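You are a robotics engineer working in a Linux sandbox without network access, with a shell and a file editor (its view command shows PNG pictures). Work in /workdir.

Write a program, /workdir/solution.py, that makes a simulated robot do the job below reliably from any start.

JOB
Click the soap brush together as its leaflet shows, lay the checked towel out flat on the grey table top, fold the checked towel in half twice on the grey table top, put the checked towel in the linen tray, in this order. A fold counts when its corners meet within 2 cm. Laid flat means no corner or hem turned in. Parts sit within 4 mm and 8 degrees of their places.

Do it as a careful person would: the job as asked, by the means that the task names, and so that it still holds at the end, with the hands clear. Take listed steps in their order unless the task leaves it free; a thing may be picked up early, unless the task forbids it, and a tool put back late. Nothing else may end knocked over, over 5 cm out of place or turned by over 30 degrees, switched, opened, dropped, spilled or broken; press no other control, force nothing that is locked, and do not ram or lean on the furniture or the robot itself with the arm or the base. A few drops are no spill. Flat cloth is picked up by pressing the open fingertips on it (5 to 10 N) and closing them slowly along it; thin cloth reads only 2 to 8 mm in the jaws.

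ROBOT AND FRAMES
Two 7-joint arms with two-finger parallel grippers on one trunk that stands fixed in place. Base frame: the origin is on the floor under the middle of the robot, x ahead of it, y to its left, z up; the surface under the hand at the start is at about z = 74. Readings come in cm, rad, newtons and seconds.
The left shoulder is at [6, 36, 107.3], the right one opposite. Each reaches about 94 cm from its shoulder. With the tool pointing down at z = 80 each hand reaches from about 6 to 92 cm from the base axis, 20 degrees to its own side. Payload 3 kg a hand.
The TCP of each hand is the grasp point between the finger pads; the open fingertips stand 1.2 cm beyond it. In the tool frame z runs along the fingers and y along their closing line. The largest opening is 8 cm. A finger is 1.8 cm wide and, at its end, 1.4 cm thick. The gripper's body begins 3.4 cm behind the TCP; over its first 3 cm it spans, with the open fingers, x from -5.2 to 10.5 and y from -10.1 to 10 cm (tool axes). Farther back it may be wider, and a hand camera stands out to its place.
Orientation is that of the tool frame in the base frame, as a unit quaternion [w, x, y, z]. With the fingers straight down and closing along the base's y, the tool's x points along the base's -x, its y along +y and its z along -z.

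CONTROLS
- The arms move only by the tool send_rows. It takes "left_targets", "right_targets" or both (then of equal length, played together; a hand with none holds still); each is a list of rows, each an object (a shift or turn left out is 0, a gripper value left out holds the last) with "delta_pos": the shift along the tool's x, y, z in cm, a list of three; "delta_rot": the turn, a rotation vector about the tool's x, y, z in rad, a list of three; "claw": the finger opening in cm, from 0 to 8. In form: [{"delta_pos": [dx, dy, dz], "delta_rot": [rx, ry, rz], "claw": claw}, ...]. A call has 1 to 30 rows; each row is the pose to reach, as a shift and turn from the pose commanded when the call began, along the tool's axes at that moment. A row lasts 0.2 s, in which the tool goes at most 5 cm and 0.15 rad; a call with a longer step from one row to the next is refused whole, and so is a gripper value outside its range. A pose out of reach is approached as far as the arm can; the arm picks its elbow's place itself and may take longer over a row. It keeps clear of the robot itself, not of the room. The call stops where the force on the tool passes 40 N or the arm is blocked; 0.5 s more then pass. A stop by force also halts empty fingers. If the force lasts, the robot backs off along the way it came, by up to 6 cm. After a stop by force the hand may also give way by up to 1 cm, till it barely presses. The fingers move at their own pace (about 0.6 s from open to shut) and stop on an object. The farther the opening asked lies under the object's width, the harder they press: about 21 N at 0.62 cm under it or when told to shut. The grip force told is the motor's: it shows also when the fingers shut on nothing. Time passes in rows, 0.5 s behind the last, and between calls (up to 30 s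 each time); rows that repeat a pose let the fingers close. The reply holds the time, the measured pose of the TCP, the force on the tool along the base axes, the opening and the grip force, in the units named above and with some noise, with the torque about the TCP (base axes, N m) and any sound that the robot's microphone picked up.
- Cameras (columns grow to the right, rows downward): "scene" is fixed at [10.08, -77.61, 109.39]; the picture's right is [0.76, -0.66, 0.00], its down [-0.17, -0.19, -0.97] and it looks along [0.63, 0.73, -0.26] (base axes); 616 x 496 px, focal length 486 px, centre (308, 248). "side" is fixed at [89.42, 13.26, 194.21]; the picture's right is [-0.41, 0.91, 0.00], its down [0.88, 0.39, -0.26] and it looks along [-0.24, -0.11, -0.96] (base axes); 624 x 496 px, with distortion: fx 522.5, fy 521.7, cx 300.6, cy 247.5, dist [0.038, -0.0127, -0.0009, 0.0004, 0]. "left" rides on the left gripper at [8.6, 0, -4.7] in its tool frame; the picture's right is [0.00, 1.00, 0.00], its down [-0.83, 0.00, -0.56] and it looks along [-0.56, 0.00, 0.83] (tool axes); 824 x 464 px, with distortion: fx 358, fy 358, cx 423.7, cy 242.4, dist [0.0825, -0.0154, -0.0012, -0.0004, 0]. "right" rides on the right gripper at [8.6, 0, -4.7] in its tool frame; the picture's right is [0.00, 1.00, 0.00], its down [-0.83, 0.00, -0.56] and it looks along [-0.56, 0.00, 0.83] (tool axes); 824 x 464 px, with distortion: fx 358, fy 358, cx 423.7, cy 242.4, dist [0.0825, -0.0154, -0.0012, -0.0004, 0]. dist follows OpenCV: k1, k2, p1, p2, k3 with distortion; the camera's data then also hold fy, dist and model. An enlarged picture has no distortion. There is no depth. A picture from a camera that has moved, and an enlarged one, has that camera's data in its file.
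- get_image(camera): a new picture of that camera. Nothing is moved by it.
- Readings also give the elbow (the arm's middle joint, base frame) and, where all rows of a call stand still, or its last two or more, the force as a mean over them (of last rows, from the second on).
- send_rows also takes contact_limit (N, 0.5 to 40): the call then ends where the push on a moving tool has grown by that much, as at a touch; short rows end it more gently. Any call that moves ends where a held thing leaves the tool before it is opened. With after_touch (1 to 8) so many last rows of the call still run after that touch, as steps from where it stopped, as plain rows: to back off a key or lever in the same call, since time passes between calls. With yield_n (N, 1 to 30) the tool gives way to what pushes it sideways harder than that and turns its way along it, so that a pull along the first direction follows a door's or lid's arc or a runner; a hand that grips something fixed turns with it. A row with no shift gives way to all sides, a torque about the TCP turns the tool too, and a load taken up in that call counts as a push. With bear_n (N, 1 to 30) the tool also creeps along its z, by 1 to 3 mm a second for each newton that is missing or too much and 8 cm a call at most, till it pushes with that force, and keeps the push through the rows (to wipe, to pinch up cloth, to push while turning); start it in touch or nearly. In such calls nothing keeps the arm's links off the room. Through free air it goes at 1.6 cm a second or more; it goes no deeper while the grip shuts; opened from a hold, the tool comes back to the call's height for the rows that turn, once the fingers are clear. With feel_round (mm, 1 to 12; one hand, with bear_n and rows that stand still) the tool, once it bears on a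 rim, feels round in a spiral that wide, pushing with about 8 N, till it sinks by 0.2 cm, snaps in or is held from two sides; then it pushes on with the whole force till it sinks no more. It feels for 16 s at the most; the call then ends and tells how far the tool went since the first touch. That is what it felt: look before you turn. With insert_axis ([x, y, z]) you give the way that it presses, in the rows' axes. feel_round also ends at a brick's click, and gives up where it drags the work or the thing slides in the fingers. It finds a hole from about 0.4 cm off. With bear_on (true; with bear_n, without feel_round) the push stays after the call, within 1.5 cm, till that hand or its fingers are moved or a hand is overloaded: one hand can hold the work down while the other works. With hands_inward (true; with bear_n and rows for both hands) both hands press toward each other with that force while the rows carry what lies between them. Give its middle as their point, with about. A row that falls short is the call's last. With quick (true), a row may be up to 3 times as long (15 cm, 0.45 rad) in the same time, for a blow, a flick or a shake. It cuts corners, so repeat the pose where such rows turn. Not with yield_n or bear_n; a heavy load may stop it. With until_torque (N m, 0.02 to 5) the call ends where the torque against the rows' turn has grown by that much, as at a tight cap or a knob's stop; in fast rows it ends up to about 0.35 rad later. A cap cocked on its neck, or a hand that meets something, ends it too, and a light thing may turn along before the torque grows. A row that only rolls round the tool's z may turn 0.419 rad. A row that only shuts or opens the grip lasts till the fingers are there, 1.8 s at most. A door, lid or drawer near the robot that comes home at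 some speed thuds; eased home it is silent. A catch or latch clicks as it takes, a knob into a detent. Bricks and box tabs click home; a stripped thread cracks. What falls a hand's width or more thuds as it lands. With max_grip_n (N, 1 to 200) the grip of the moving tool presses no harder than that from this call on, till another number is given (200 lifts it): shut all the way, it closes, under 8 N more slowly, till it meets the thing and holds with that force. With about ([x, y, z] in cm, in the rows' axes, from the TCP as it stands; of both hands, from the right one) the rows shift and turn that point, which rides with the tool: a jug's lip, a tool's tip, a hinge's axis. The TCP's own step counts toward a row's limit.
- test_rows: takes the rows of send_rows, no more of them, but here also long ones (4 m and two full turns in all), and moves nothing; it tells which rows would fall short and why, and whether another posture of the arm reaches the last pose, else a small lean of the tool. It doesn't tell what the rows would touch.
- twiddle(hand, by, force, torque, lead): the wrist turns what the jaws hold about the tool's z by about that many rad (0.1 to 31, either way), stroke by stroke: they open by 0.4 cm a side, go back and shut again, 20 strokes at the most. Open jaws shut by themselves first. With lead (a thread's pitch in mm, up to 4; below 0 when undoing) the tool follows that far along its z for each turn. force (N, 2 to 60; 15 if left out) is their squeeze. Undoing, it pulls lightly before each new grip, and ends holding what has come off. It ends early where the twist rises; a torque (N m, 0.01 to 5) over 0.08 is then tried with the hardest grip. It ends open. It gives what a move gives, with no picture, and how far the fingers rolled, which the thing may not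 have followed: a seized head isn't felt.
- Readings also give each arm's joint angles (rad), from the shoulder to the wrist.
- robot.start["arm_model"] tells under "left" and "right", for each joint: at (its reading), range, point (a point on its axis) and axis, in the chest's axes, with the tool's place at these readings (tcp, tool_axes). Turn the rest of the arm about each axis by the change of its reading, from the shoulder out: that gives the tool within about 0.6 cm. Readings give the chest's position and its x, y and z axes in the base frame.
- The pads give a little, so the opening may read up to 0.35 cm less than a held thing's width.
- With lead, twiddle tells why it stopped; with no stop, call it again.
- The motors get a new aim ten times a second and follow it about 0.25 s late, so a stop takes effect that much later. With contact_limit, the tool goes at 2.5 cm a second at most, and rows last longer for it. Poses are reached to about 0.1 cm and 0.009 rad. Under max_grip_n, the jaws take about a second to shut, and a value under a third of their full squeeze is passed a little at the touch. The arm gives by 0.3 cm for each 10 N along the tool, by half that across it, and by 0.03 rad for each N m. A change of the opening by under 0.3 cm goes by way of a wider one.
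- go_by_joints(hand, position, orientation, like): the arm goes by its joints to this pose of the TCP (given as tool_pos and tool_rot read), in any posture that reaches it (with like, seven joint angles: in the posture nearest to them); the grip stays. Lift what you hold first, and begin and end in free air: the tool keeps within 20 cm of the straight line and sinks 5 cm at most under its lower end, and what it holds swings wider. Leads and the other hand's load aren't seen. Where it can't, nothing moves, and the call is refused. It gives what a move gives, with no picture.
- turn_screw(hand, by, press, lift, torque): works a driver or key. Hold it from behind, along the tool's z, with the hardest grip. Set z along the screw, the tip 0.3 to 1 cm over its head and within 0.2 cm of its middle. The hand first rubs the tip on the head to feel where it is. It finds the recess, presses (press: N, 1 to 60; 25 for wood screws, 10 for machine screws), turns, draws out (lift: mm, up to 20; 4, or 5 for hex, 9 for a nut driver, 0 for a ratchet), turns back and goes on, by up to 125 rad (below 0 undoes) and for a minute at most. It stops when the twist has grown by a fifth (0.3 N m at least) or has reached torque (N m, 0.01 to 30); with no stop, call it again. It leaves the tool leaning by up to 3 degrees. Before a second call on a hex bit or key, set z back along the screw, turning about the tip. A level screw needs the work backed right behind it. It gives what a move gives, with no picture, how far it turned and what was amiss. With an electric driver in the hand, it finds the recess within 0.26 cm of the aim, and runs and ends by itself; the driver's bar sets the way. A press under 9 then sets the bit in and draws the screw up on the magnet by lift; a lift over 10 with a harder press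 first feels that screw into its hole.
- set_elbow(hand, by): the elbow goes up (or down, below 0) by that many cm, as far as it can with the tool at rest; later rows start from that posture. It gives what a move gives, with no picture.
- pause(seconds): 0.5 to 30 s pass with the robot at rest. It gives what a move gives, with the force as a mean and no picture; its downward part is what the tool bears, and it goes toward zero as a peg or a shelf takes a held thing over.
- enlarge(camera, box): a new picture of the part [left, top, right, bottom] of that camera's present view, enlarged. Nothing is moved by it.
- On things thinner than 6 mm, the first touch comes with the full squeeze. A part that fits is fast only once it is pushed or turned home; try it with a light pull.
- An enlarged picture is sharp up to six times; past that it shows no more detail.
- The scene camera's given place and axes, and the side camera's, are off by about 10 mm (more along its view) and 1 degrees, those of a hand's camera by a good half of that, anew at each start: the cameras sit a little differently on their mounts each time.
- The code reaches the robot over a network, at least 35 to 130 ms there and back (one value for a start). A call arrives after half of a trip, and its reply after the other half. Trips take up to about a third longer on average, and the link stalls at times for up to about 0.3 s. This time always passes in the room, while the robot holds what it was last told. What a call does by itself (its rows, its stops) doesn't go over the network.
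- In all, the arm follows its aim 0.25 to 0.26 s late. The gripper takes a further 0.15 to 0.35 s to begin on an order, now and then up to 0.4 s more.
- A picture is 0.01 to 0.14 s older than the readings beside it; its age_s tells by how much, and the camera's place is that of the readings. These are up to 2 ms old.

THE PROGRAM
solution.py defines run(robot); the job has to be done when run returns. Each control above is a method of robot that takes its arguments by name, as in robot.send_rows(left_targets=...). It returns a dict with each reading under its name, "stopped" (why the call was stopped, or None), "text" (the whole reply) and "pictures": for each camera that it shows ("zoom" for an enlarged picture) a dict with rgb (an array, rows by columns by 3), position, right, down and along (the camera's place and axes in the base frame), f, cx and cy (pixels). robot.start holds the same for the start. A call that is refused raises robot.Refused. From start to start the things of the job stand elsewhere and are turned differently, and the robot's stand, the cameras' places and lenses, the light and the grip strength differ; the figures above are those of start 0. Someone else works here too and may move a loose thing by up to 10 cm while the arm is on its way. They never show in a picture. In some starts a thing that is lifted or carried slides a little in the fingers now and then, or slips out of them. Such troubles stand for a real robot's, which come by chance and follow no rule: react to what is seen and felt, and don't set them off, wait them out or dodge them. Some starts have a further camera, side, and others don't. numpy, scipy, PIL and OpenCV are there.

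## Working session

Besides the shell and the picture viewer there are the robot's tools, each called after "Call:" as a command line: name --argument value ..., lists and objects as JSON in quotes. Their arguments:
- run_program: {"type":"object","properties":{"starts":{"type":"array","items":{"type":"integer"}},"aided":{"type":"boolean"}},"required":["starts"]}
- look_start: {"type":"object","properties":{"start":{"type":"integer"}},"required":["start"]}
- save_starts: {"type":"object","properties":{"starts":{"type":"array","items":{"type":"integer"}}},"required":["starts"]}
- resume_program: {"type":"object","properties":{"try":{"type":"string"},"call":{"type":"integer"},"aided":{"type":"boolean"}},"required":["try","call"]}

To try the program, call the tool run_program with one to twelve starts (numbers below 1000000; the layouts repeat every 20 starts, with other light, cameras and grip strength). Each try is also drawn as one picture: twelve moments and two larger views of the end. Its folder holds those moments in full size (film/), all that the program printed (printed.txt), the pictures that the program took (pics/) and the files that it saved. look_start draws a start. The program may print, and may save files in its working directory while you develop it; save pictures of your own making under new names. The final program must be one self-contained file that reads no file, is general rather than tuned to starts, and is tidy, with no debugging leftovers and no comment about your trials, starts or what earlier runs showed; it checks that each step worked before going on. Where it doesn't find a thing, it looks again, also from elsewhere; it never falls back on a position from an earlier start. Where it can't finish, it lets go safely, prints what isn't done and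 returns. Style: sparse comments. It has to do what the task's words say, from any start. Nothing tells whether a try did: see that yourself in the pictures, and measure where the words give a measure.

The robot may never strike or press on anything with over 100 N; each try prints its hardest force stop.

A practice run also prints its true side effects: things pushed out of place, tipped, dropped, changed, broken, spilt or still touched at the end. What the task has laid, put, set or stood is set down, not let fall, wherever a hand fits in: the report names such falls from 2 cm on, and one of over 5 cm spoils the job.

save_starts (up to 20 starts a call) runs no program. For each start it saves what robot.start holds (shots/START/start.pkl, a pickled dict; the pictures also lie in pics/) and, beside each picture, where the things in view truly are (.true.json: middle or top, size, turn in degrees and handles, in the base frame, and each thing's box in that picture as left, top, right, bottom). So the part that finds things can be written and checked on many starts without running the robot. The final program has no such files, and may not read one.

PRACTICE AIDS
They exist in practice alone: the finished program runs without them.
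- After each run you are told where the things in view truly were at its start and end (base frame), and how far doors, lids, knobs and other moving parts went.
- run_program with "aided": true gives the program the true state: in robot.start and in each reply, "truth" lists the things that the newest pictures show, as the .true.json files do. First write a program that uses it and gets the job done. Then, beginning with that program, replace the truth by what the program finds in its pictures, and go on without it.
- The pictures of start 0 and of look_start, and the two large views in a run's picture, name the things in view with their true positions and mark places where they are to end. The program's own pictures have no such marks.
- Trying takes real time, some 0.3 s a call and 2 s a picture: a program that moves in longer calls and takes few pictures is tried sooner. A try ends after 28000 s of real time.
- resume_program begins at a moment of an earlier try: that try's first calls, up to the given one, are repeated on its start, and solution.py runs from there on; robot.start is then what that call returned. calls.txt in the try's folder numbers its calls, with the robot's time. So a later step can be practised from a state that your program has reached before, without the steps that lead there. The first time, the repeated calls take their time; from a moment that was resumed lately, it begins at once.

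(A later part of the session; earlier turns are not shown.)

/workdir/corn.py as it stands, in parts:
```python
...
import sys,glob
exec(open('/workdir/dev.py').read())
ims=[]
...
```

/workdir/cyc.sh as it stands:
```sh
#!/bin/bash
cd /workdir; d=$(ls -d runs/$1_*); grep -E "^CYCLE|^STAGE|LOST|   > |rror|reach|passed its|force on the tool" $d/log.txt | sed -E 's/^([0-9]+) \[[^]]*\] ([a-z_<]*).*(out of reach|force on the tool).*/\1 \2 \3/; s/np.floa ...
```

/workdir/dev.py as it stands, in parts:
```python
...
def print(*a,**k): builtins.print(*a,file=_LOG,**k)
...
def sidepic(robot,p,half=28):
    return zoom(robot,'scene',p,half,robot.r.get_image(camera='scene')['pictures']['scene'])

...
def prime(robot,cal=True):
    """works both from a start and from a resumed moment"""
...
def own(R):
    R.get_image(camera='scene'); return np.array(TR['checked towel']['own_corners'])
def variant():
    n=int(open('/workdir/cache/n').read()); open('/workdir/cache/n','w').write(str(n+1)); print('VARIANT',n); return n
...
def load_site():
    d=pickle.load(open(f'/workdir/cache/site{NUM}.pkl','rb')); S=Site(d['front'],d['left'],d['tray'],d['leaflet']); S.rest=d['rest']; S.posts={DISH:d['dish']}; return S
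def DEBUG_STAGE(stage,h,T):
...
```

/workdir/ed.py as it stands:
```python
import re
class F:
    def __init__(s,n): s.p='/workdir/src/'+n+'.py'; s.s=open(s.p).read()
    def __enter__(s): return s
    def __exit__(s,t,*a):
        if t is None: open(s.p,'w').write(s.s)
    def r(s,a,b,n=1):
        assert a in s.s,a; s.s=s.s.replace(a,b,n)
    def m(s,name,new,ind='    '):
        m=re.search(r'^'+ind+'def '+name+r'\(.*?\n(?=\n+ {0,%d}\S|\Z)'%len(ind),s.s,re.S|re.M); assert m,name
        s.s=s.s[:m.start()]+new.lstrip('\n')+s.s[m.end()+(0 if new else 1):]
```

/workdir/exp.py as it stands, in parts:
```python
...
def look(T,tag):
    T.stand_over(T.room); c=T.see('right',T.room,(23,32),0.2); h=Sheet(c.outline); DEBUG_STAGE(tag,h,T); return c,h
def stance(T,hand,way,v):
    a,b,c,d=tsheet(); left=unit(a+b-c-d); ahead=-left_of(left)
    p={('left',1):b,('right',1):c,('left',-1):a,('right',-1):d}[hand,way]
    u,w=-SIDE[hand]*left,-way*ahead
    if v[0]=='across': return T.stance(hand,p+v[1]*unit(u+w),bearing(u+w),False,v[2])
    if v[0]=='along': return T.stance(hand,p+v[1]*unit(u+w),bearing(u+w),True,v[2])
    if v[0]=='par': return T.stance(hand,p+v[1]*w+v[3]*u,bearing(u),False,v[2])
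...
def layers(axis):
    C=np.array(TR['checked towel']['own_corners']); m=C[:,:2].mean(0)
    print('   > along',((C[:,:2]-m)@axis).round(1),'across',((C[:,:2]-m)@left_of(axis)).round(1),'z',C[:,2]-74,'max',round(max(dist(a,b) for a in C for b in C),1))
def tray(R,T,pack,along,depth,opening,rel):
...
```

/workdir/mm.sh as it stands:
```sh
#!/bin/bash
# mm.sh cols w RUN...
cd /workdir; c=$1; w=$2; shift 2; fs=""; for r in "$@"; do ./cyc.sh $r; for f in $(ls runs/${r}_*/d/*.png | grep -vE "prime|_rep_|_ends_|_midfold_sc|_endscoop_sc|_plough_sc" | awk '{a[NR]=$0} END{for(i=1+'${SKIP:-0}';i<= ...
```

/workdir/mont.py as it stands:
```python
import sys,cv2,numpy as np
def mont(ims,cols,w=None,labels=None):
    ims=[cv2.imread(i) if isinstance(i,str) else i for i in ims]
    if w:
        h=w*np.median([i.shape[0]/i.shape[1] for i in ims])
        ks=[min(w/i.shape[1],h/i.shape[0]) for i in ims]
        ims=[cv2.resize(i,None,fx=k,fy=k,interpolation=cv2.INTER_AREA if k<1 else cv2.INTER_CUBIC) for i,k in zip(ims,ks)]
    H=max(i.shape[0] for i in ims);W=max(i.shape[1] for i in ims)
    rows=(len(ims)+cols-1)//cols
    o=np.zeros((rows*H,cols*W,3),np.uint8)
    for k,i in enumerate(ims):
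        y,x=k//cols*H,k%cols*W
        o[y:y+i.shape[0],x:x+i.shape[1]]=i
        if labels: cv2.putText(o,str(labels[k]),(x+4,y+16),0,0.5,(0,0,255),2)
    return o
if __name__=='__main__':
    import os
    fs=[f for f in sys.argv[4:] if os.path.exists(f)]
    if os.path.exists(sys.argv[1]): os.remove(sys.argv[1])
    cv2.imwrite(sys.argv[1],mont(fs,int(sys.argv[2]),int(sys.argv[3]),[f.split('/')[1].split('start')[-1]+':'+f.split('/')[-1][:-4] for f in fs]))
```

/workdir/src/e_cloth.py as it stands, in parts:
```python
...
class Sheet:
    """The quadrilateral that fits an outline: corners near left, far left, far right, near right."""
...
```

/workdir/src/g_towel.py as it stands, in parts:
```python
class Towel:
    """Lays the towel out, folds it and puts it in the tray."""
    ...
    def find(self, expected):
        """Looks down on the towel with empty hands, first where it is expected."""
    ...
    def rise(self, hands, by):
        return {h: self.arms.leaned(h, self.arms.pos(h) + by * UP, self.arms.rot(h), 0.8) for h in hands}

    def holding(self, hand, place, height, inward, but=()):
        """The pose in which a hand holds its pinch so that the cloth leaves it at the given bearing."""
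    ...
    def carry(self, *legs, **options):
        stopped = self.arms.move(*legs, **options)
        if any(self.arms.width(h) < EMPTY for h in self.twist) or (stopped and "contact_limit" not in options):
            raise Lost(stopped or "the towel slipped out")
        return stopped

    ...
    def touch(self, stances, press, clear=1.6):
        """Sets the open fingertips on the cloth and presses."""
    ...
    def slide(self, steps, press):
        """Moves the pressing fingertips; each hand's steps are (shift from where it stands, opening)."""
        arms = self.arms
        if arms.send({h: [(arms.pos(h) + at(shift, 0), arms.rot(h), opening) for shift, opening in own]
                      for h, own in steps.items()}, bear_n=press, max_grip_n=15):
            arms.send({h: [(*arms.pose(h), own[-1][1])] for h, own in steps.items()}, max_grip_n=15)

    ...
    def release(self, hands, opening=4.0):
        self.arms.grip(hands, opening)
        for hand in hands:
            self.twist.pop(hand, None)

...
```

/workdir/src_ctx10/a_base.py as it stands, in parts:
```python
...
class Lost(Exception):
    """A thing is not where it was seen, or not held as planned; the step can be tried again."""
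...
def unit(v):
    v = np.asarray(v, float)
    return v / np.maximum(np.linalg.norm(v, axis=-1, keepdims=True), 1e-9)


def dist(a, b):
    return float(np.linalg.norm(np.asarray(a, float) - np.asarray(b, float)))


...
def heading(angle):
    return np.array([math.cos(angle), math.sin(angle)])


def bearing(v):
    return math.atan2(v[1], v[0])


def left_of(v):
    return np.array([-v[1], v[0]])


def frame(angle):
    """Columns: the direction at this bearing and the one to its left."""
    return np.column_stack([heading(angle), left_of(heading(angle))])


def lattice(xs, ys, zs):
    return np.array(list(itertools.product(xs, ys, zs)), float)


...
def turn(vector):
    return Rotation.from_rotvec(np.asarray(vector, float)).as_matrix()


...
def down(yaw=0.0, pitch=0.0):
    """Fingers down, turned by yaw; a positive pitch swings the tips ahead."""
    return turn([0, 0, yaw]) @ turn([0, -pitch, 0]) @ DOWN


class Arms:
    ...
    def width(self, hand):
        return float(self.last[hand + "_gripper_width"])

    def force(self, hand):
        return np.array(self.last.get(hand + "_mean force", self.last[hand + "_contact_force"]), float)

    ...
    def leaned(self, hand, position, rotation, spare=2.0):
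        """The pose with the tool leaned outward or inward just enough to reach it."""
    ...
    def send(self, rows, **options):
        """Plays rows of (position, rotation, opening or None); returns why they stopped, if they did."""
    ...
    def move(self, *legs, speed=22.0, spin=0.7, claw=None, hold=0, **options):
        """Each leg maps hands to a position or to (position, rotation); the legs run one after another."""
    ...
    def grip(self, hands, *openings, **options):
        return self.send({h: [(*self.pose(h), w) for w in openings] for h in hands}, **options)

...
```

View /workdir/v/a.jpg

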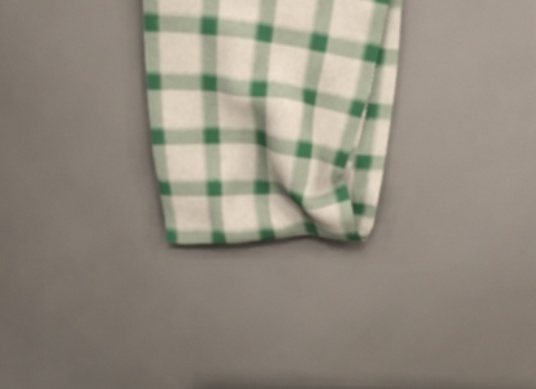

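```bash
cd /workdir && python3 - <<'E'
from ed import F
with F('g_towel') as f:
    f.r('''for h, p in starts.items()}, 2, 2.5)
        shares = np.linspace(0, 1, 5 + int(dist(far, crease)))
        self.slide({h: [(k * (crease + [0.9, offsets[h]] - p), 8) for k in shares] for h, p in starts.items()}, 2)
        arms.move({h: arms.pos(h) + [1.5, 0, 0.3] for h in starts}, {h: arms.pos(h) + [1.5, 0, 9] for h in starts}, speed=12)
''','''for h, p in starts.items()}, 5, 2.5)
        steps = [(k, 0) for k in np.linspace(0, 1, 5 + int(dist(far, crease)))] + [(1, 0), (1, 1), (1, 2)]
        self.slide({h: [(k * (crease + [0.9, offsets[h]] - p) + [back, 0], 8) for k, back in steps] for h, p in starts.items()}, 4)
        arms.move(self.rise(starts, 9))
''')
    f.r("((1, 3), (7, 12))","((3, 0.5), (8, 12))")
    f.r("(24.5, 1.5)","(25.5, 1.5)")
E
```

```text
(no output)
```

Call:
resume_program --try "126_start79" --call 215 --aided true

```text
start 79: the program ran to its end; ended at 480 s after 57 calls; force stops 2, the hardest at 40 N; side effects: none; picture: runs/134_start79/film.png
truly, at the start (base frame, cm): brush dish middle [82.0, 11.7, 75.0], turned 114.0 degrees; bristle head middle [58.4, 31.6, 76.1], turned -90.0 degrees; brush seal middle [83.3, 28.8, 74.9], turned -125.0 degrees; soap chamber middle [70.7, 13.5, 76.2], turned 113.0 degrees; push top middle [62.0, 24.0, 74.9], turned 41.0 degrees; checked towel middle [72.6, -1.7, 75.9], its own corners [[69.1, 10.2, 74.1], [76.8, 2.4, 74.1], [79.7, -0.7, 74.1], [63.6, -15.9, 74.1]], 24% lying open; grey table top top [82.7, -4.8, 74.0], turned -90.0 degrees; linen tray top [73.9, -39.5, 74.6], turned -94.0 degrees; ring rest middle [83.3, 28.8, 74.3], turned -125.0 degrees; linen tray middle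 [73.9, -39.5, 75.4], turned -94.0 degrees
truly, at the end (base frame, cm): brush dish middle [70.4, 38.1, 75.0], turned 109.0 degrees; bristle head middle [70.3, 38.2, 76.9], turned -91.0 degrees; brush seal middle [70.3, 38.2, 77.9], turned -124.0 degrees; soap chamber middle [70.3, 38.2, 80.4], turned 170.0 degrees; push top middle [70.3, 38.2, 82.9], turned 41.0 degrees; checked towel middle [75.3, -40.9, 75.9], its own corners [[64.6, -36.8, 74.8], [79.9, -48.4, 74.7], [65.1, -30.0, 75.0], [65.5, -35.9, 74.7]], 24% lying open; grey table top top [82.7, -4.8, 74.0], turned -90.0 degrees; linen tray top [73.9, -39.5, 74.6], turned -94.0 degrees; linen tray middle [73.9, -39.5, 75.4], turned -94.0 degrees
```

```bash
cd /workdir && SKIP=1 ./mm.sh 3 420 134; grep shove runs/134_start79/log.txt | tail -3| cut -c1-200
```

```text
STAGE a @006 mid[-9. 0.] L[47.6 47.2] W[16.9 16.9] r0.9 b0.5 a0.513 open 0.51 PAIRS [-0.2 -0.3] [-0.3 -0.3];10 slide<shove force on the tool;pinched l 0.27;pinched r 0.48;STAGE b @031 mid[-5. 0.] L[24.1 22.6] W[17.4 17.3] r0.7 b0.5 a0.261 open 0.26 SPREAD 1.1 [ 0.4 -0.1 -0.1 -0.1];along [-0.4 0.1 0.1 0.1] across [-0.3 0.2 0.2 -0.2] z [0.1 0.1 1. 0.3] max 1.1;36 slide<shove force on the tool;pinched r 0.32;STAGE t @054 mid[ 4. -39.] L[24.8 23.4] W[15.7 16.7] r1.6 b0.3 a0.249 open 0.24;along [-4.2 11.1 -3.7 -3.3] across [ 1. -10.6 7.8 1.9] z [0.8 0.7 1. 0.7] max 23.6;tray [ 73.75 -39.5 ] [ 75.07 -40.58];
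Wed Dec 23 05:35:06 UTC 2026
36 [141|444.0] slide<shove r:[73.6,-0.9,75.4] w7.98 g0 F[1,-1,3] stops so far: 2, the hardest at 40 N stopped in row 14 (right hand): the force on the tool passed its limit at 40 N (the readings are f
37 [143|444.8] slide<shove r:[73.6,-0.9,75.4] w7.98 g0 F[0,1,0] stops so far: 2, the hardest at 40 N
38 [145|445.9] shove<put_in_tray r:[73.6,-0.9,84.3] w7.98 g0 F[0,0,-1] stops so far: 2, the hardest at 40 N
```

View /workdir/v/a.jpg

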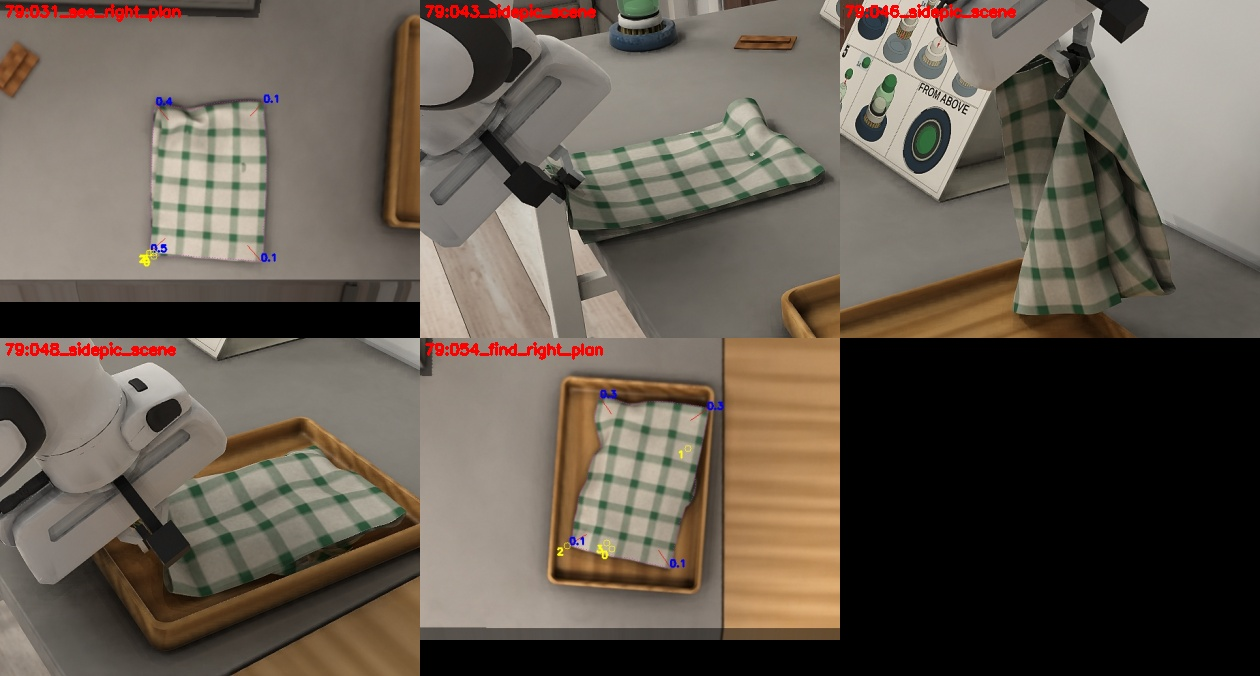

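```bash
cd /workdir && grep -E "^(8|9|10|11|34|35) " runs/134_start79/log.txt | cut -c1-250; cat > solution.py <<'E'
exec(open('/workdir/dev.py').read()); exec(open('/workdir/exp.py').read())
@guarded
def run(robot):
    SHOW.clear(); R,A,E=prime(robot); T=Towel(A,E,load_site())
    c,h=look(T,'a'); d=unit(h.ahead*np.sign(h.ahead[1])); p=h.middle-(8.7+2.3)*d; hand='right'
    A.go('left',A.leaned('left',at(p+[-24,6],82.5),down(-0.1,0.72)),claw=8)
    s=T.stance(hand,p,bearing(d),False,8.0); T.touch({hand:s},5,2.5); z=A.pos(hand)[2]
    def rep(tag):
        q=A.pos(hand); T.eyes.look('left',at(q,74.5)+lattice((-5.4,),(-3,5),(-1.5,3))); C=own(R); print('   >',tag,q,A.force(hand).round(),((C[:,:2]-q[:2])@d).round(1))
    rep('down')
    for dz in (0.7,0.4,0.2):
        q=at(A.pos(hand),75.2+dz); A.go(hand,q,q+at(4*d,0),speed=5); rep(dz); A.go(hand,q+at(2.5*d,0),speed=5)
    A.grip([hand],None,None,None,bear_n=4)
    for k in range(2):
        T.slide({hand:[(k*d,8) for k in np.linspace(0,3,5)]},4); rep('bear')
E
```

```text
8 [9|377.6] touch<shove l:[72.9,12.3,75.6] w7.97 g0 F[1,0,1] r:[72.7,-14.6,75.7] w7.96 g0 F[0,0,0]
9 [9|378.8] touch<shove l:[72.9,12.3,75.2] w7.97 g0 F[-1,-1,3] r:[72.7,-14.6,75.2] w7.96 g0 F[-1,0,3]
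10 [17|381.9] slide<shove l:[66.3,12.3,75.2] w7.97 g0 F[1,0,0] r:[66.2,-14.4,75.2] w7.94 g0 F[0,2,0] stops so far: 1, the hardest at 40 N stopped in row 13 (left hand): the force on the tool passed its limit at 40 N (the readings are from after the
11 [19|382.7] slide<shove l:[66.4,12.2,75.2] w7.97 g0 F[0,-1,0] r:[66.3,-14.5,75.2] w7.95 g0 F[-1,0,1] stops so far: 1, the hardest at 40 N
34 [130|439.3] touch<shove r:[80.2,-1.4,75.9] w7.98 g0 F[0,0,0] stops so far: 1, the hardest at 40 N
35 [131|440.5] touch<shove r:[80.3,-1.4,75.4] w7.97 g0 F[-1,1,2] stops so far: 1, the hardest at 40 N
```

Call:
resume_program --try "134_start79" --call 246 --aided true

```text
start 79: the program ran to its end; ended at 461 s after 31 calls; force stops 1, the hardest at 40 N; side effects: check towel is still touched; picture: runs/135_start79/film.png
truly, at the start (base frame, cm): brush dish middle [82.0, 11.7, 75.0], turned 114.0 degrees; bristle head middle [58.4, 31.6, 76.1], turned -90.0 degrees; brush seal middle [83.3, 28.8, 74.9], turned -125.0 degrees; soap chamber middle [70.7, 13.5, 76.2], turned 113.0 degrees; push top middle [62.0, 24.0, 74.9], turned 41.0 degrees; checked towel middle [72.6, -1.7, 75.9], its own corners [[69.1, 10.2, 74.1], [76.8, 2.4, 74.1], [79.7, -0.7, 74.1], [63.6, -15.9, 74.1]], 24% lying open; grey table top top [82.7, -4.8, 74.0], turned -90.0 degrees; linen tray top [73.9, -39.5, 74.6], turned -94.0 degrees; ring rest middle [83.3, 28.8, 74.3], turned -125.0 degrees; linen tray middle [73.9, -39.5, 75.4], turned -94.0 degrees
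truly, at the end (base frame, cm): brush dish middle [70.4, 38.1, 75.0], turned 109.0 degrees; bristle head middle [70.3, 38.2, 76.9], turned -91.0 degrees; brush seal middle [70.3, 38.2, 77.9], turned -124.0 degrees; soap chamber middle [70.3, 38.2, 80.4], turned 170.0 degrees; push top middle [70.3, 38.2, 82.9], turned 41.0 degrees; checked towel middle [66.3, 8.0, 74.6], its own corners [[55.2, 15.9, 74.1], [55.7, 16.4, 74.1], [55.7, 16.5, 75.0], [55.7, 16.0, 74.3]], 25% lying open; grey table top top [82.7, -4.8, 74.0], turned -90.0 degrees; linen tray top [73.9, -39.5, 74.6], turned -94.0 degrees; ring rest middle [83.3, 28.8, 74.3], turned -125.0 degrees; soap brush leaflet middle [102.6, 12.9, 87.3], turned -92.0 degrees; linen tray middle [73.9, -39.5, 75.4], turned -94.0 degrees; dish drainer leaflet middle [98.4, 17.2, 54.3], turned -90.0 degrees
```

```bash
cd /workdir && grep "   >" runs/135_start79/log.txt; python3 - <<'E'
import cv2,glob,numpy as np
fs=sorted(glob.glob('/workdir/runs/135_start79/d/*_left.png'))[1:]
ims=[cv2.resize(cv2.imread(f)[::-1,::-1],(400,230)) for f in fs]
cv2.imwrite('/workdir/v/a.jpg',np.vstack([np.hstack(ims[:3]),np.hstack(ims[3:6])]))
E
```

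```text
   > down [ 66.   -12.07  75.24] [-0. -0.  2.] [19.1 19.6 19.6 19.2]
   > 0.7 [66.06 -8.08 75.69] [ 0. -1. -0.] [15.1 15.7 15.7 15.2]
   > 0.4 [66.2  -5.55 75.57] [0. 0. 0.] [13.8 14.4 14.4 14. ]
   > 0.2 [66.23 -3.   75.49] [-0. -1.  0.] [14.2 14.9 14.9 14.4]
   > bear [66.32 -1.54 75.43] [-1. -1.  5.] [14.1 14.7 14.7 14.2]
   > bear [66.32  1.48 75.45] [ 1. -1.  4.] [14.2 14.7 14.8 14.3]
```

View /workdir/v/a.jpg

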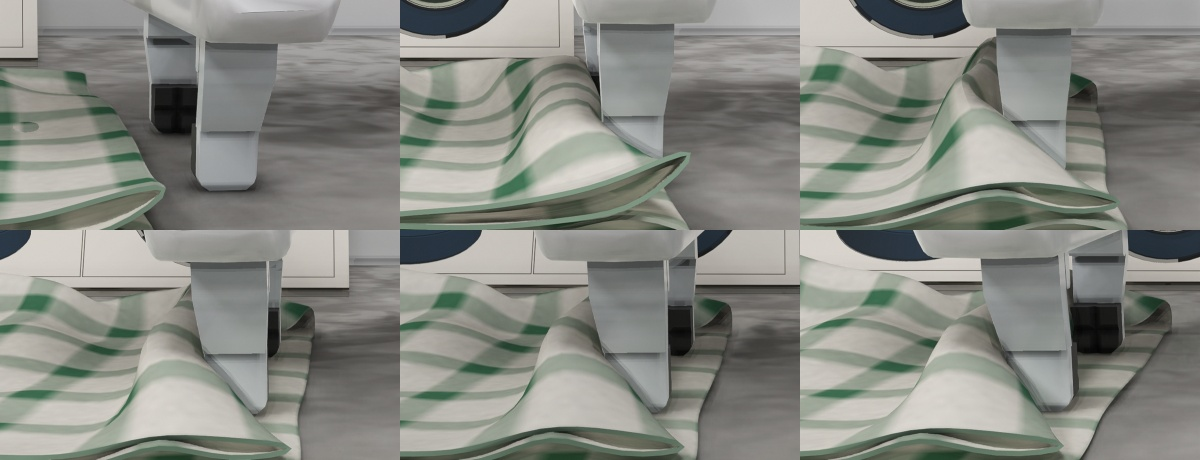

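```bash
cd /workdir && grep -B1 "stopped in" runs/135_start79/log.txt | cut -c1-190; python3 - <<'E'
from ed import F
with F('g_towel') as f:
    f.m('shove','''
    def drag(self, offsets, path):
        """Presses the open fingertips on a crease and slides the towel; the path holds the crease's place and bearing."""
        def fingers(hand, place, angle):
            return place + frame(angle) @ [-0.7, offsets[hand]]

        arms, first = self.arms, path[0][1]
        self.touch({h: self.stance(h, fingers(h, *path[0]), first, False, 8.0, path[-1][1] - first) for h in offsets}, 4, 3.5)
        stopped = arms.send({h: [(at(fingers(h, *p), arms.pos(h)[2]) - TIP * arms.rot(h)[:, 2] * [1, 1, 0],
                                  arms.rot(h) @ turn([0, 0, first - p[1]]), None) for p in path] for h in offsets}, bear_n=4)
        arms.move(self.rise(offsets, 9))
        if stopped:
            raise Lost(stopped)
''')
E
cat >> exp.py <<'E'
def uturn(R,T,pack,way,r=8,arm=13):
    corners=pack.corners[np.argsort(pack.corners[:,0])]; near,far=corners[:2].mean(0),corners[2:].mean(0); a0=bearing(far-near)
    pivot=far-arm*heading(a0); end=np.array([T.site.front+2+arm,pivot[1]+way*r]); path=[]
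    for k in np.linspace(0,1,26):
        a=a0+k*(way*math.pi-a0); path.append((pivot+k*(end-pivot)+arm*heading(a),a))
    T.drag({'right':0},path); print('   > want',path[-1]); c,h=look(T,'b'); layers(heading(0)); return h
E
echo 0 > cache/n
cat > solution.py <<'E'
exec(open('/workdir/dev.py').read()); exec(open('/workdir/exp.py').read())
@guarded
def run(robot):
    SHOW.clear(); R,A,E=prime(robot); T=Towel(A,E,load_site()); v=variant()
    c,h=look(T,'a'); uturn(R,T,h,[1,-1][v],4)
E
```

```text
(no output)
```

Call:
resume_program --try "134_start79" --call 246 --aided true

```text
start 79: the program ran to its end; ended at 456 s after 14 calls; force stops 0; side effects: none; picture: runs/136_start79/film.png
truly, at the start (base frame, cm): brush dish middle [82.0, 11.7, 75.0], turned 114.0 degrees; bristle head middle [58.4, 31.6, 76.1], turned -90.0 degrees; brush seal middle [83.3, 28.8, 74.9], turned -125.0 degrees; soap chamber middle [70.7, 13.5, 76.2], turned 113.0 degrees; push top middle [62.0, 24.0, 74.9], turned 41.0 degrees; checked towel middle [72.6, -1.7, 75.9], its own corners [[69.1, 10.2, 74.1], [76.8, 2.4, 74.1], [79.7, -0.7, 74.1], [63.6, -15.9, 74.1]], 24% lying open; grey table top top [82.7, -4.8, 74.0], turned -90.0 degrees; linen tray top [73.9, -39.5, 74.6], turned -94.0 degrees; ring rest middle [83.3, 28.8, 74.3], turned -125.0 degrees; linen tray middle [73.9, -39.5, 75.4], turned -94.0 degrees
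truly, at the end (base frame, cm): brush dish middle [70.4, 38.1, 75.0], turned 109.0 degrees; bristle head middle [70.3, 38.2, 76.9], turned -91.0 degrees; brush seal middle [70.3, 38.2, 77.9], turned -124.0 degrees; soap chamber middle [70.3, 38.2, 80.4], turned 170.0 degrees; push top middle [70.3, 38.2, 82.9], turned 41.0 degrees; checked towel middle [66.0, 0.2, 74.4], its own corners [[53.3, 5.4, 74.1], [53.7, 6.1, 74.1], [53.6, 6.0, 75.0], [53.8, 5.6, 74.3]], 26% lying open; grey table top top [82.7, -4.8, 74.0], turned -90.0 degrees; linen tray top [73.9, -39.5, 74.6], turned -94.0 degrees
```

Call:
resume_program --try "134_start79" --call 246 --aided true

```text
start 79: the program ran to its end; ended at 456 s after 14 calls; force stops 0; side effects: none; picture: runs/137_start79/film.png
truly, at the start (base frame, cm): brush dish middle [82.0, 11.7, 75.0], turned 114.0 degrees; bristle head middle [58.4, 31.6, 76.1], turned -90.0 degrees; brush seal middle [83.3, 28.8, 74.9], turned -125.0 degrees; soap chamber middle [70.7, 13.5, 76.2], turned 113.0 degrees; push top middle [62.0, 24.0, 74.9], turned 41.0 degrees; checked towel middle [72.6, -1.7, 75.9], its own corners [[69.1, 10.2, 74.1], [76.8, 2.4, 74.1], [79.7, -0.7, 74.1], [63.6, -15.9, 74.1]], 24% lying open; grey table top top [82.7, -4.8, 74.0], turned -90.0 degrees; linen tray top [73.9, -39.5, 74.6], turned -94.0 degrees; ring rest middle [83.3, 28.8, 74.3], turned -125.0 degrees; linen tray middle [73.9, -39.5, 75.4], turned -94.0 degrees
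truly, at the end (base frame, cm): brush dish middle [70.4, 38.1, 75.0], turned 109.0 degrees; bristle head middle [70.3, 38.2, 76.9], turned -91.0 degrees; brush seal middle [70.3, 38.2, 77.9], turned -124.0 degrees; soap chamber middle [70.3, 38.2, 80.4], turned 170.0 degrees; push top middle [70.3, 38.2, 82.9], turned 41.0 degrees; checked towel middle [63.5, 2.2, 74.5], its own corners [[76.6, 5.9, 74.1], [76.8, 5.2, 74.1], [76.8, 5.2, 75.0], [76.4, 5.5, 74.4]], 26% lying open; grey table top top [82.7, -4.8, 74.0], turned -90.0 degrees; linen tray top [73.9, -39.5, 74.6], turned -94.0 degrees
```

```bash
cd /workdir && SKIP=1 ./mm.sh 2 520 136 137; grep -h " drag" runs/13[67]_start79/log.txt | cut -c1-200
```

```text
STAGE a @006 mid[-5. 0.] L[24.1 22.6] W[17.3 17.3] r0.7 b0.5 a0.261 open 0.26 SPREAD 1.1 [ 0.4 -0.1 -0.1 -0.1];10 drag<uturn out of reach;want (array([53.95, 3.05]), (3.141592653589793));STAGE b @014 mid[-5. 1.] L[22.7 24.2] W[17.2 17.5] r0.8 b0.5 a0.261 open 0.26 SPREAD 1.1 [-0.4 0.2 0. 0.2];along [-0.3 0.1 0. 0.2] across [-0.4 0.3 0.2 -0.2] z [0.1 0.1 1. 0.3] max 1.1;
STAGE a @006 mid[-5. 0.] L[24.1 22.5] W[17.4 17.3] r0.7 b0.5 a0.261 open 0.26 SPREAD 1.1 [ 0.4 -0.1 -0.1 -0.1];want (array([53.95, -4.95]), (-3.141592653589793));STAGE b @014 mid[-8. 4.] L[23.1 23.4] W[17.3 16.9] r1.3 b1.9 a0.255 open 0.26 SPREAD 1.2 [ 0.3 -0.1 -0.1 -0.1];along [-0.1 0.1 0.1 -0.2] across [ 0.5 -0.2 -0.2 0. ] z [0.1 0.1 1. 0.4] max 1.2;
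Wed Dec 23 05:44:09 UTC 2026
10 [26|447.4] drag<uturn r:[77.0,2.5,75.8] w8.03 g0 F[0,-1,4] right hand out of reach, approached as far as the arm can: row 4 (row 4: the arm is stretched; short by 1.3 cm stops so far: 1, the hardes
11 [30|448.6] drag<uturn r:[77.0,2.4,84.6] w7.97 g0 F[0,0,0] stops so far: 1, the hardest at 40 N
10 [58|452.2] drag<uturn r:[54.6,-5.0,75.8] w7.98 g0 F[-1,0,4] stops so far: 1, the hardest at 40 N
11 [62|453.4] drag<uturn r:[54.5,-5.1,84.6] w7.98 g0 F[0,0,0] stops so far: 1, the hardest at 40 N
```

View /workdir/v/a.jpg

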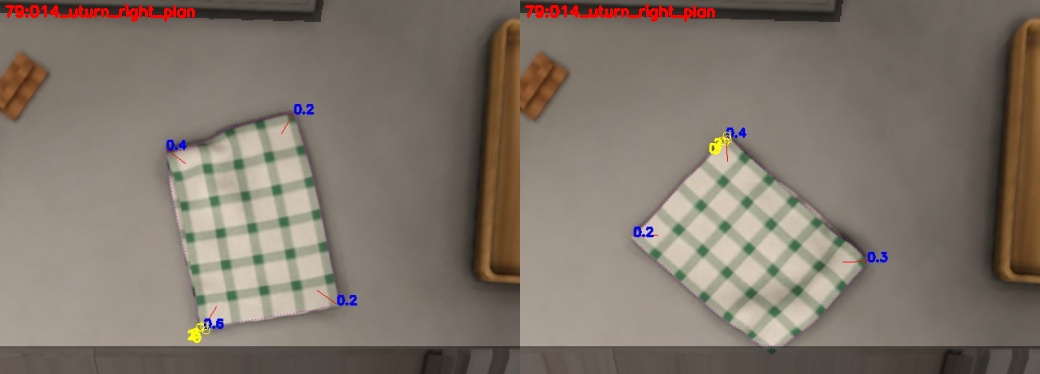

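```bash
cd /workdir && cat >> exp.py <<'E'
def edgepinch(R,T,pack,depth,op,press,off=0,grip=30):
    A=T.arms; hand='right'; corners=pack.corners[np.argsort(pack.corners[:,0])]; near,far=corners[:2].mean(0),corners[2:].mean(0); d=unit(far-near)
    middle,angle=T.site.tray; o=OUT[0]; loc=(o-far)@frame(bearing(d)); e=[loc[(abs(loc[:,1]-off-s*(op/2+0.7))<0.6)&(loc[:,0]>-5),0].mean() for s in(1,-1)]; print('   > edge',np.round(e,1))
    p=far+(np.mean(e)-depth)*d+off*left_of(d); inward=bearing(-d)-math.atan((e[0]-e[1])/(op+1.4))
    S={hand:T.stance(hand,p,inward,False,op)}; T.touch(S,press,3.5)
    T.slide({hand:[((0,0),w) for w in (op,0,0)]},press); w=A.width(hand)
    A.move(T.rise([hand],0.8),claw={hand:0},hold=2,max_grip_n=grip); T.twist[hand]=S[hand][2]; print('   > w',w,A.width(hand))
    T.carry(*({hand:T.holding(hand,p-r*d,z,math.pi)} for r,z in((1,6),(7,18),(10,28))),speed=15)
    brink=(T.site.front-middle[0])/math.cos(angle)
    legs=[{hand:T.holding(hand,middle+run*heading(angle)+off*left_of(d),z,angle+math.pi,("tray",))} for run,z in((brink-9,28),(brink-9,7),(-15,7),(-5,6),(5,4.5),(11,2.4))]
    T.carry(legs[0],speed=15,hold=4); sidepic(R,A.pos(hand)-12*UP,16); layers(heading(0))
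    T.carry(*legs[1:],speed=12); T.release([hand],5)
    c=T.find(T.site.tray[0]); DEBUG_STAGE('t',Sheet(c.outline),T); layers(heading(0))
OUT=[0]
E
echo 0 > cache/n
cat > solution.py <<'E'
exec(open('/workdir/dev.py').read()); exec(open('/workdir/exp.py').read())
@guarded
def run(robot):
    SHOW.clear(); R,A,E=prime(robot); T=Towel(A,E,load_site()); v=variant()
    c,h=look(T,'a'); OUT[0]=c.outline; edgepinch(R,T,h,*[(0.8,4,8),(1.2,5.5,8)][v])
E
```

```text
(no output)
```

Call:
resume_program --try "134_start79" --call 246 --aided true

```text
start 79: the program ran to its end; ended at 467 s after 20 calls; force stops 0; side effects: none; picture: runs/138_start79/film.png
truly, at the start (base frame, cm): brush dish middle [82.0, 11.7, 75.0], turned 114.0 degrees; bristle head middle [58.4, 31.6, 76.1], turned -90.0 degrees; brush seal middle [83.3, 28.8, 74.9], turned -125.0 degrees; soap chamber middle [70.7, 13.5, 76.2], turned 113.0 degrees; push top middle [62.0, 24.0, 74.9], turned 41.0 degrees; checked towel middle [72.6, -1.7, 75.9], its own corners [[69.1, 10.2, 74.1], [76.8, 2.4, 74.1], [79.7, -0.7, 74.1], [63.6, -15.9, 74.1]], 24% lying open; grey table top top [82.7, -4.8, 74.0], turned -90.0 degrees; linen tray top [73.9, -39.5, 74.6], turned -94.0 degrees; ring rest middle [83.3, 28.8, 74.3], turned -125.0 degrees; linen tray middle [73.9, -39.5, 75.4], turned -94.0 degrees
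truly, at the end (base frame, cm): brush dish middle [70.4, 38.1, 75.0], turned 109.0 degrees; bristle head middle [70.3, 38.2, 76.9], turned -91.0 degrees; brush seal middle [70.3, 38.2, 77.9], turned -124.0 degrees; soap chamber middle [70.3, 38.2, 80.4], turned 170.0 degrees; push top middle [70.3, 38.2, 82.9], turned 41.0 degrees; checked towel middle [70.4, -39.1, 75.9], its own corners [[53.6, -40.2, 75.9], [61.4, -34.2, 74.9], [64.8, -33.5, 76.5], [56.2, -47.6, 79.0]], 24% lying open; grey table top top [82.7, -4.8, 74.0], turned -90.0 degrees; linen tray top [73.9, -39.5, 74.6], turned -94.0 degrees; linen tray middle [73.9, -39.5, 75.4], turned -94.0 degrees
```

Call:
resume_program --try "134_start79" --call 246 --aided true

```text
start 79: the program ran to its end; ended at 467 s after 20 calls; force stops 0; side effects: none; picture: runs/139_start79/film.png
truly, at the start (base frame, cm): brush dish middle [82.0, 11.7, 75.0], turned 114.0 degrees; bristle head middle [58.4, 31.6, 76.1], turned -90.0 degrees; brush seal middle [83.3, 28.8, 74.9], turned -125.0 degrees; soap chamber middle [70.7, 13.5, 76.2], turned 113.0 degrees; push top middle [62.0, 24.0, 74.9], turned 41.0 degrees; checked towel middle [72.6, -1.7, 75.9], its own corners [[69.1, 10.2, 74.1], [76.8, 2.4, 74.1], [79.7, -0.7, 74.1], [63.6, -15.9, 74.1]], 24% lying open; grey table top top [82.7, -4.8, 74.0], turned -90.0 degrees; linen tray top [73.9, -39.5, 74.6], turned -94.0 degrees; ring rest middle [83.3, 28.8, 74.3], turned -125.0 degrees; linen tray middle [73.9, -39.5, 75.4], turned -94.0 degrees
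truly, at the end (base frame, cm): brush dish middle [70.4, 38.1, 75.0], turned 109.0 degrees; bristle head middle [70.3, 38.2, 76.9], turned -91.0 degrees; brush seal middle [70.3, 38.2, 77.9], turned -124.0 degrees; soap chamber middle [70.3, 38.2, 80.4], turned 170.0 degrees; push top middle [70.3, 38.2, 82.9], turned 41.0 degrees; checked towel middle [74.8, -39.7, 75.5], its own corners [[63.4, -35.6, 75.0], [64.5, -36.3, 74.7], [64.9, -32.6, 76.1], [63.5, -33.6, 75.3]], 22% lying open; grey table top top [82.7, -4.8, 74.0], turned -90.0 degrees; linen tray top [73.9, -39.5, 74.6], turned -94.0 degrees; linen tray middle [73.9, -39.5, 75.4], turned -94.0 degrees
```

```bash
cd /workdir && SKIP=1 ./mm.sh 4 330 138 139
```

```text
STAGE a @006 mid[-5. 0.] L[24.1 22.5] W[17.4 17.3] r0.7 b0.5 a0.261 open 0.26 SPREAD 1.1 [ 0.4 -0.1 -0.1 -0.1];edge [-0.9 0.5];w 0.22 0.19;along [ 1.9 6. -2.3 -5.5] across [-3.1 3.5 4.2 -4.6] z [-3.5 3. 9.4 0.5] max 15.4;STAGE t @019 open 0.24;along [-5.4 2.4 5.8 -2.8] across [-1.3 4.7 5.4 -8.7] z [1.9 0.9 2.5 5. ] max 16.7;
STAGE a @006 mid[-5. 0.] L[24.1 22.6] W[17.4 17.3] r0.8 b0.5 a0.261 open 0.26 SPREAD 1.1 [ 0.4 -0.1 -0.1 -0.1];edge [-0.8 0.6];w 0.56 0.39;along [ 3.6 4.9 -5.7 -2.9] across [-1.1 -4.5 2.9 2.9] z [ 5. 5.7 11.6 9.4] max 14.2;STAGE t @019 mid[ 4. -39.] L[21.8 23.1] W[16. 13.9] r1.5 b1.4 a0.220 open 0.22 SPREAD 4.0 [ 0.6 -0.5 -0.8 0.6];along [-0.7 0.4 0.8 -0.6] across [-1.1 -1.8 1.9 0.9] z [1. 0.7 2.1 1.3] max 4.0;
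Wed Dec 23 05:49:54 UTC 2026
```

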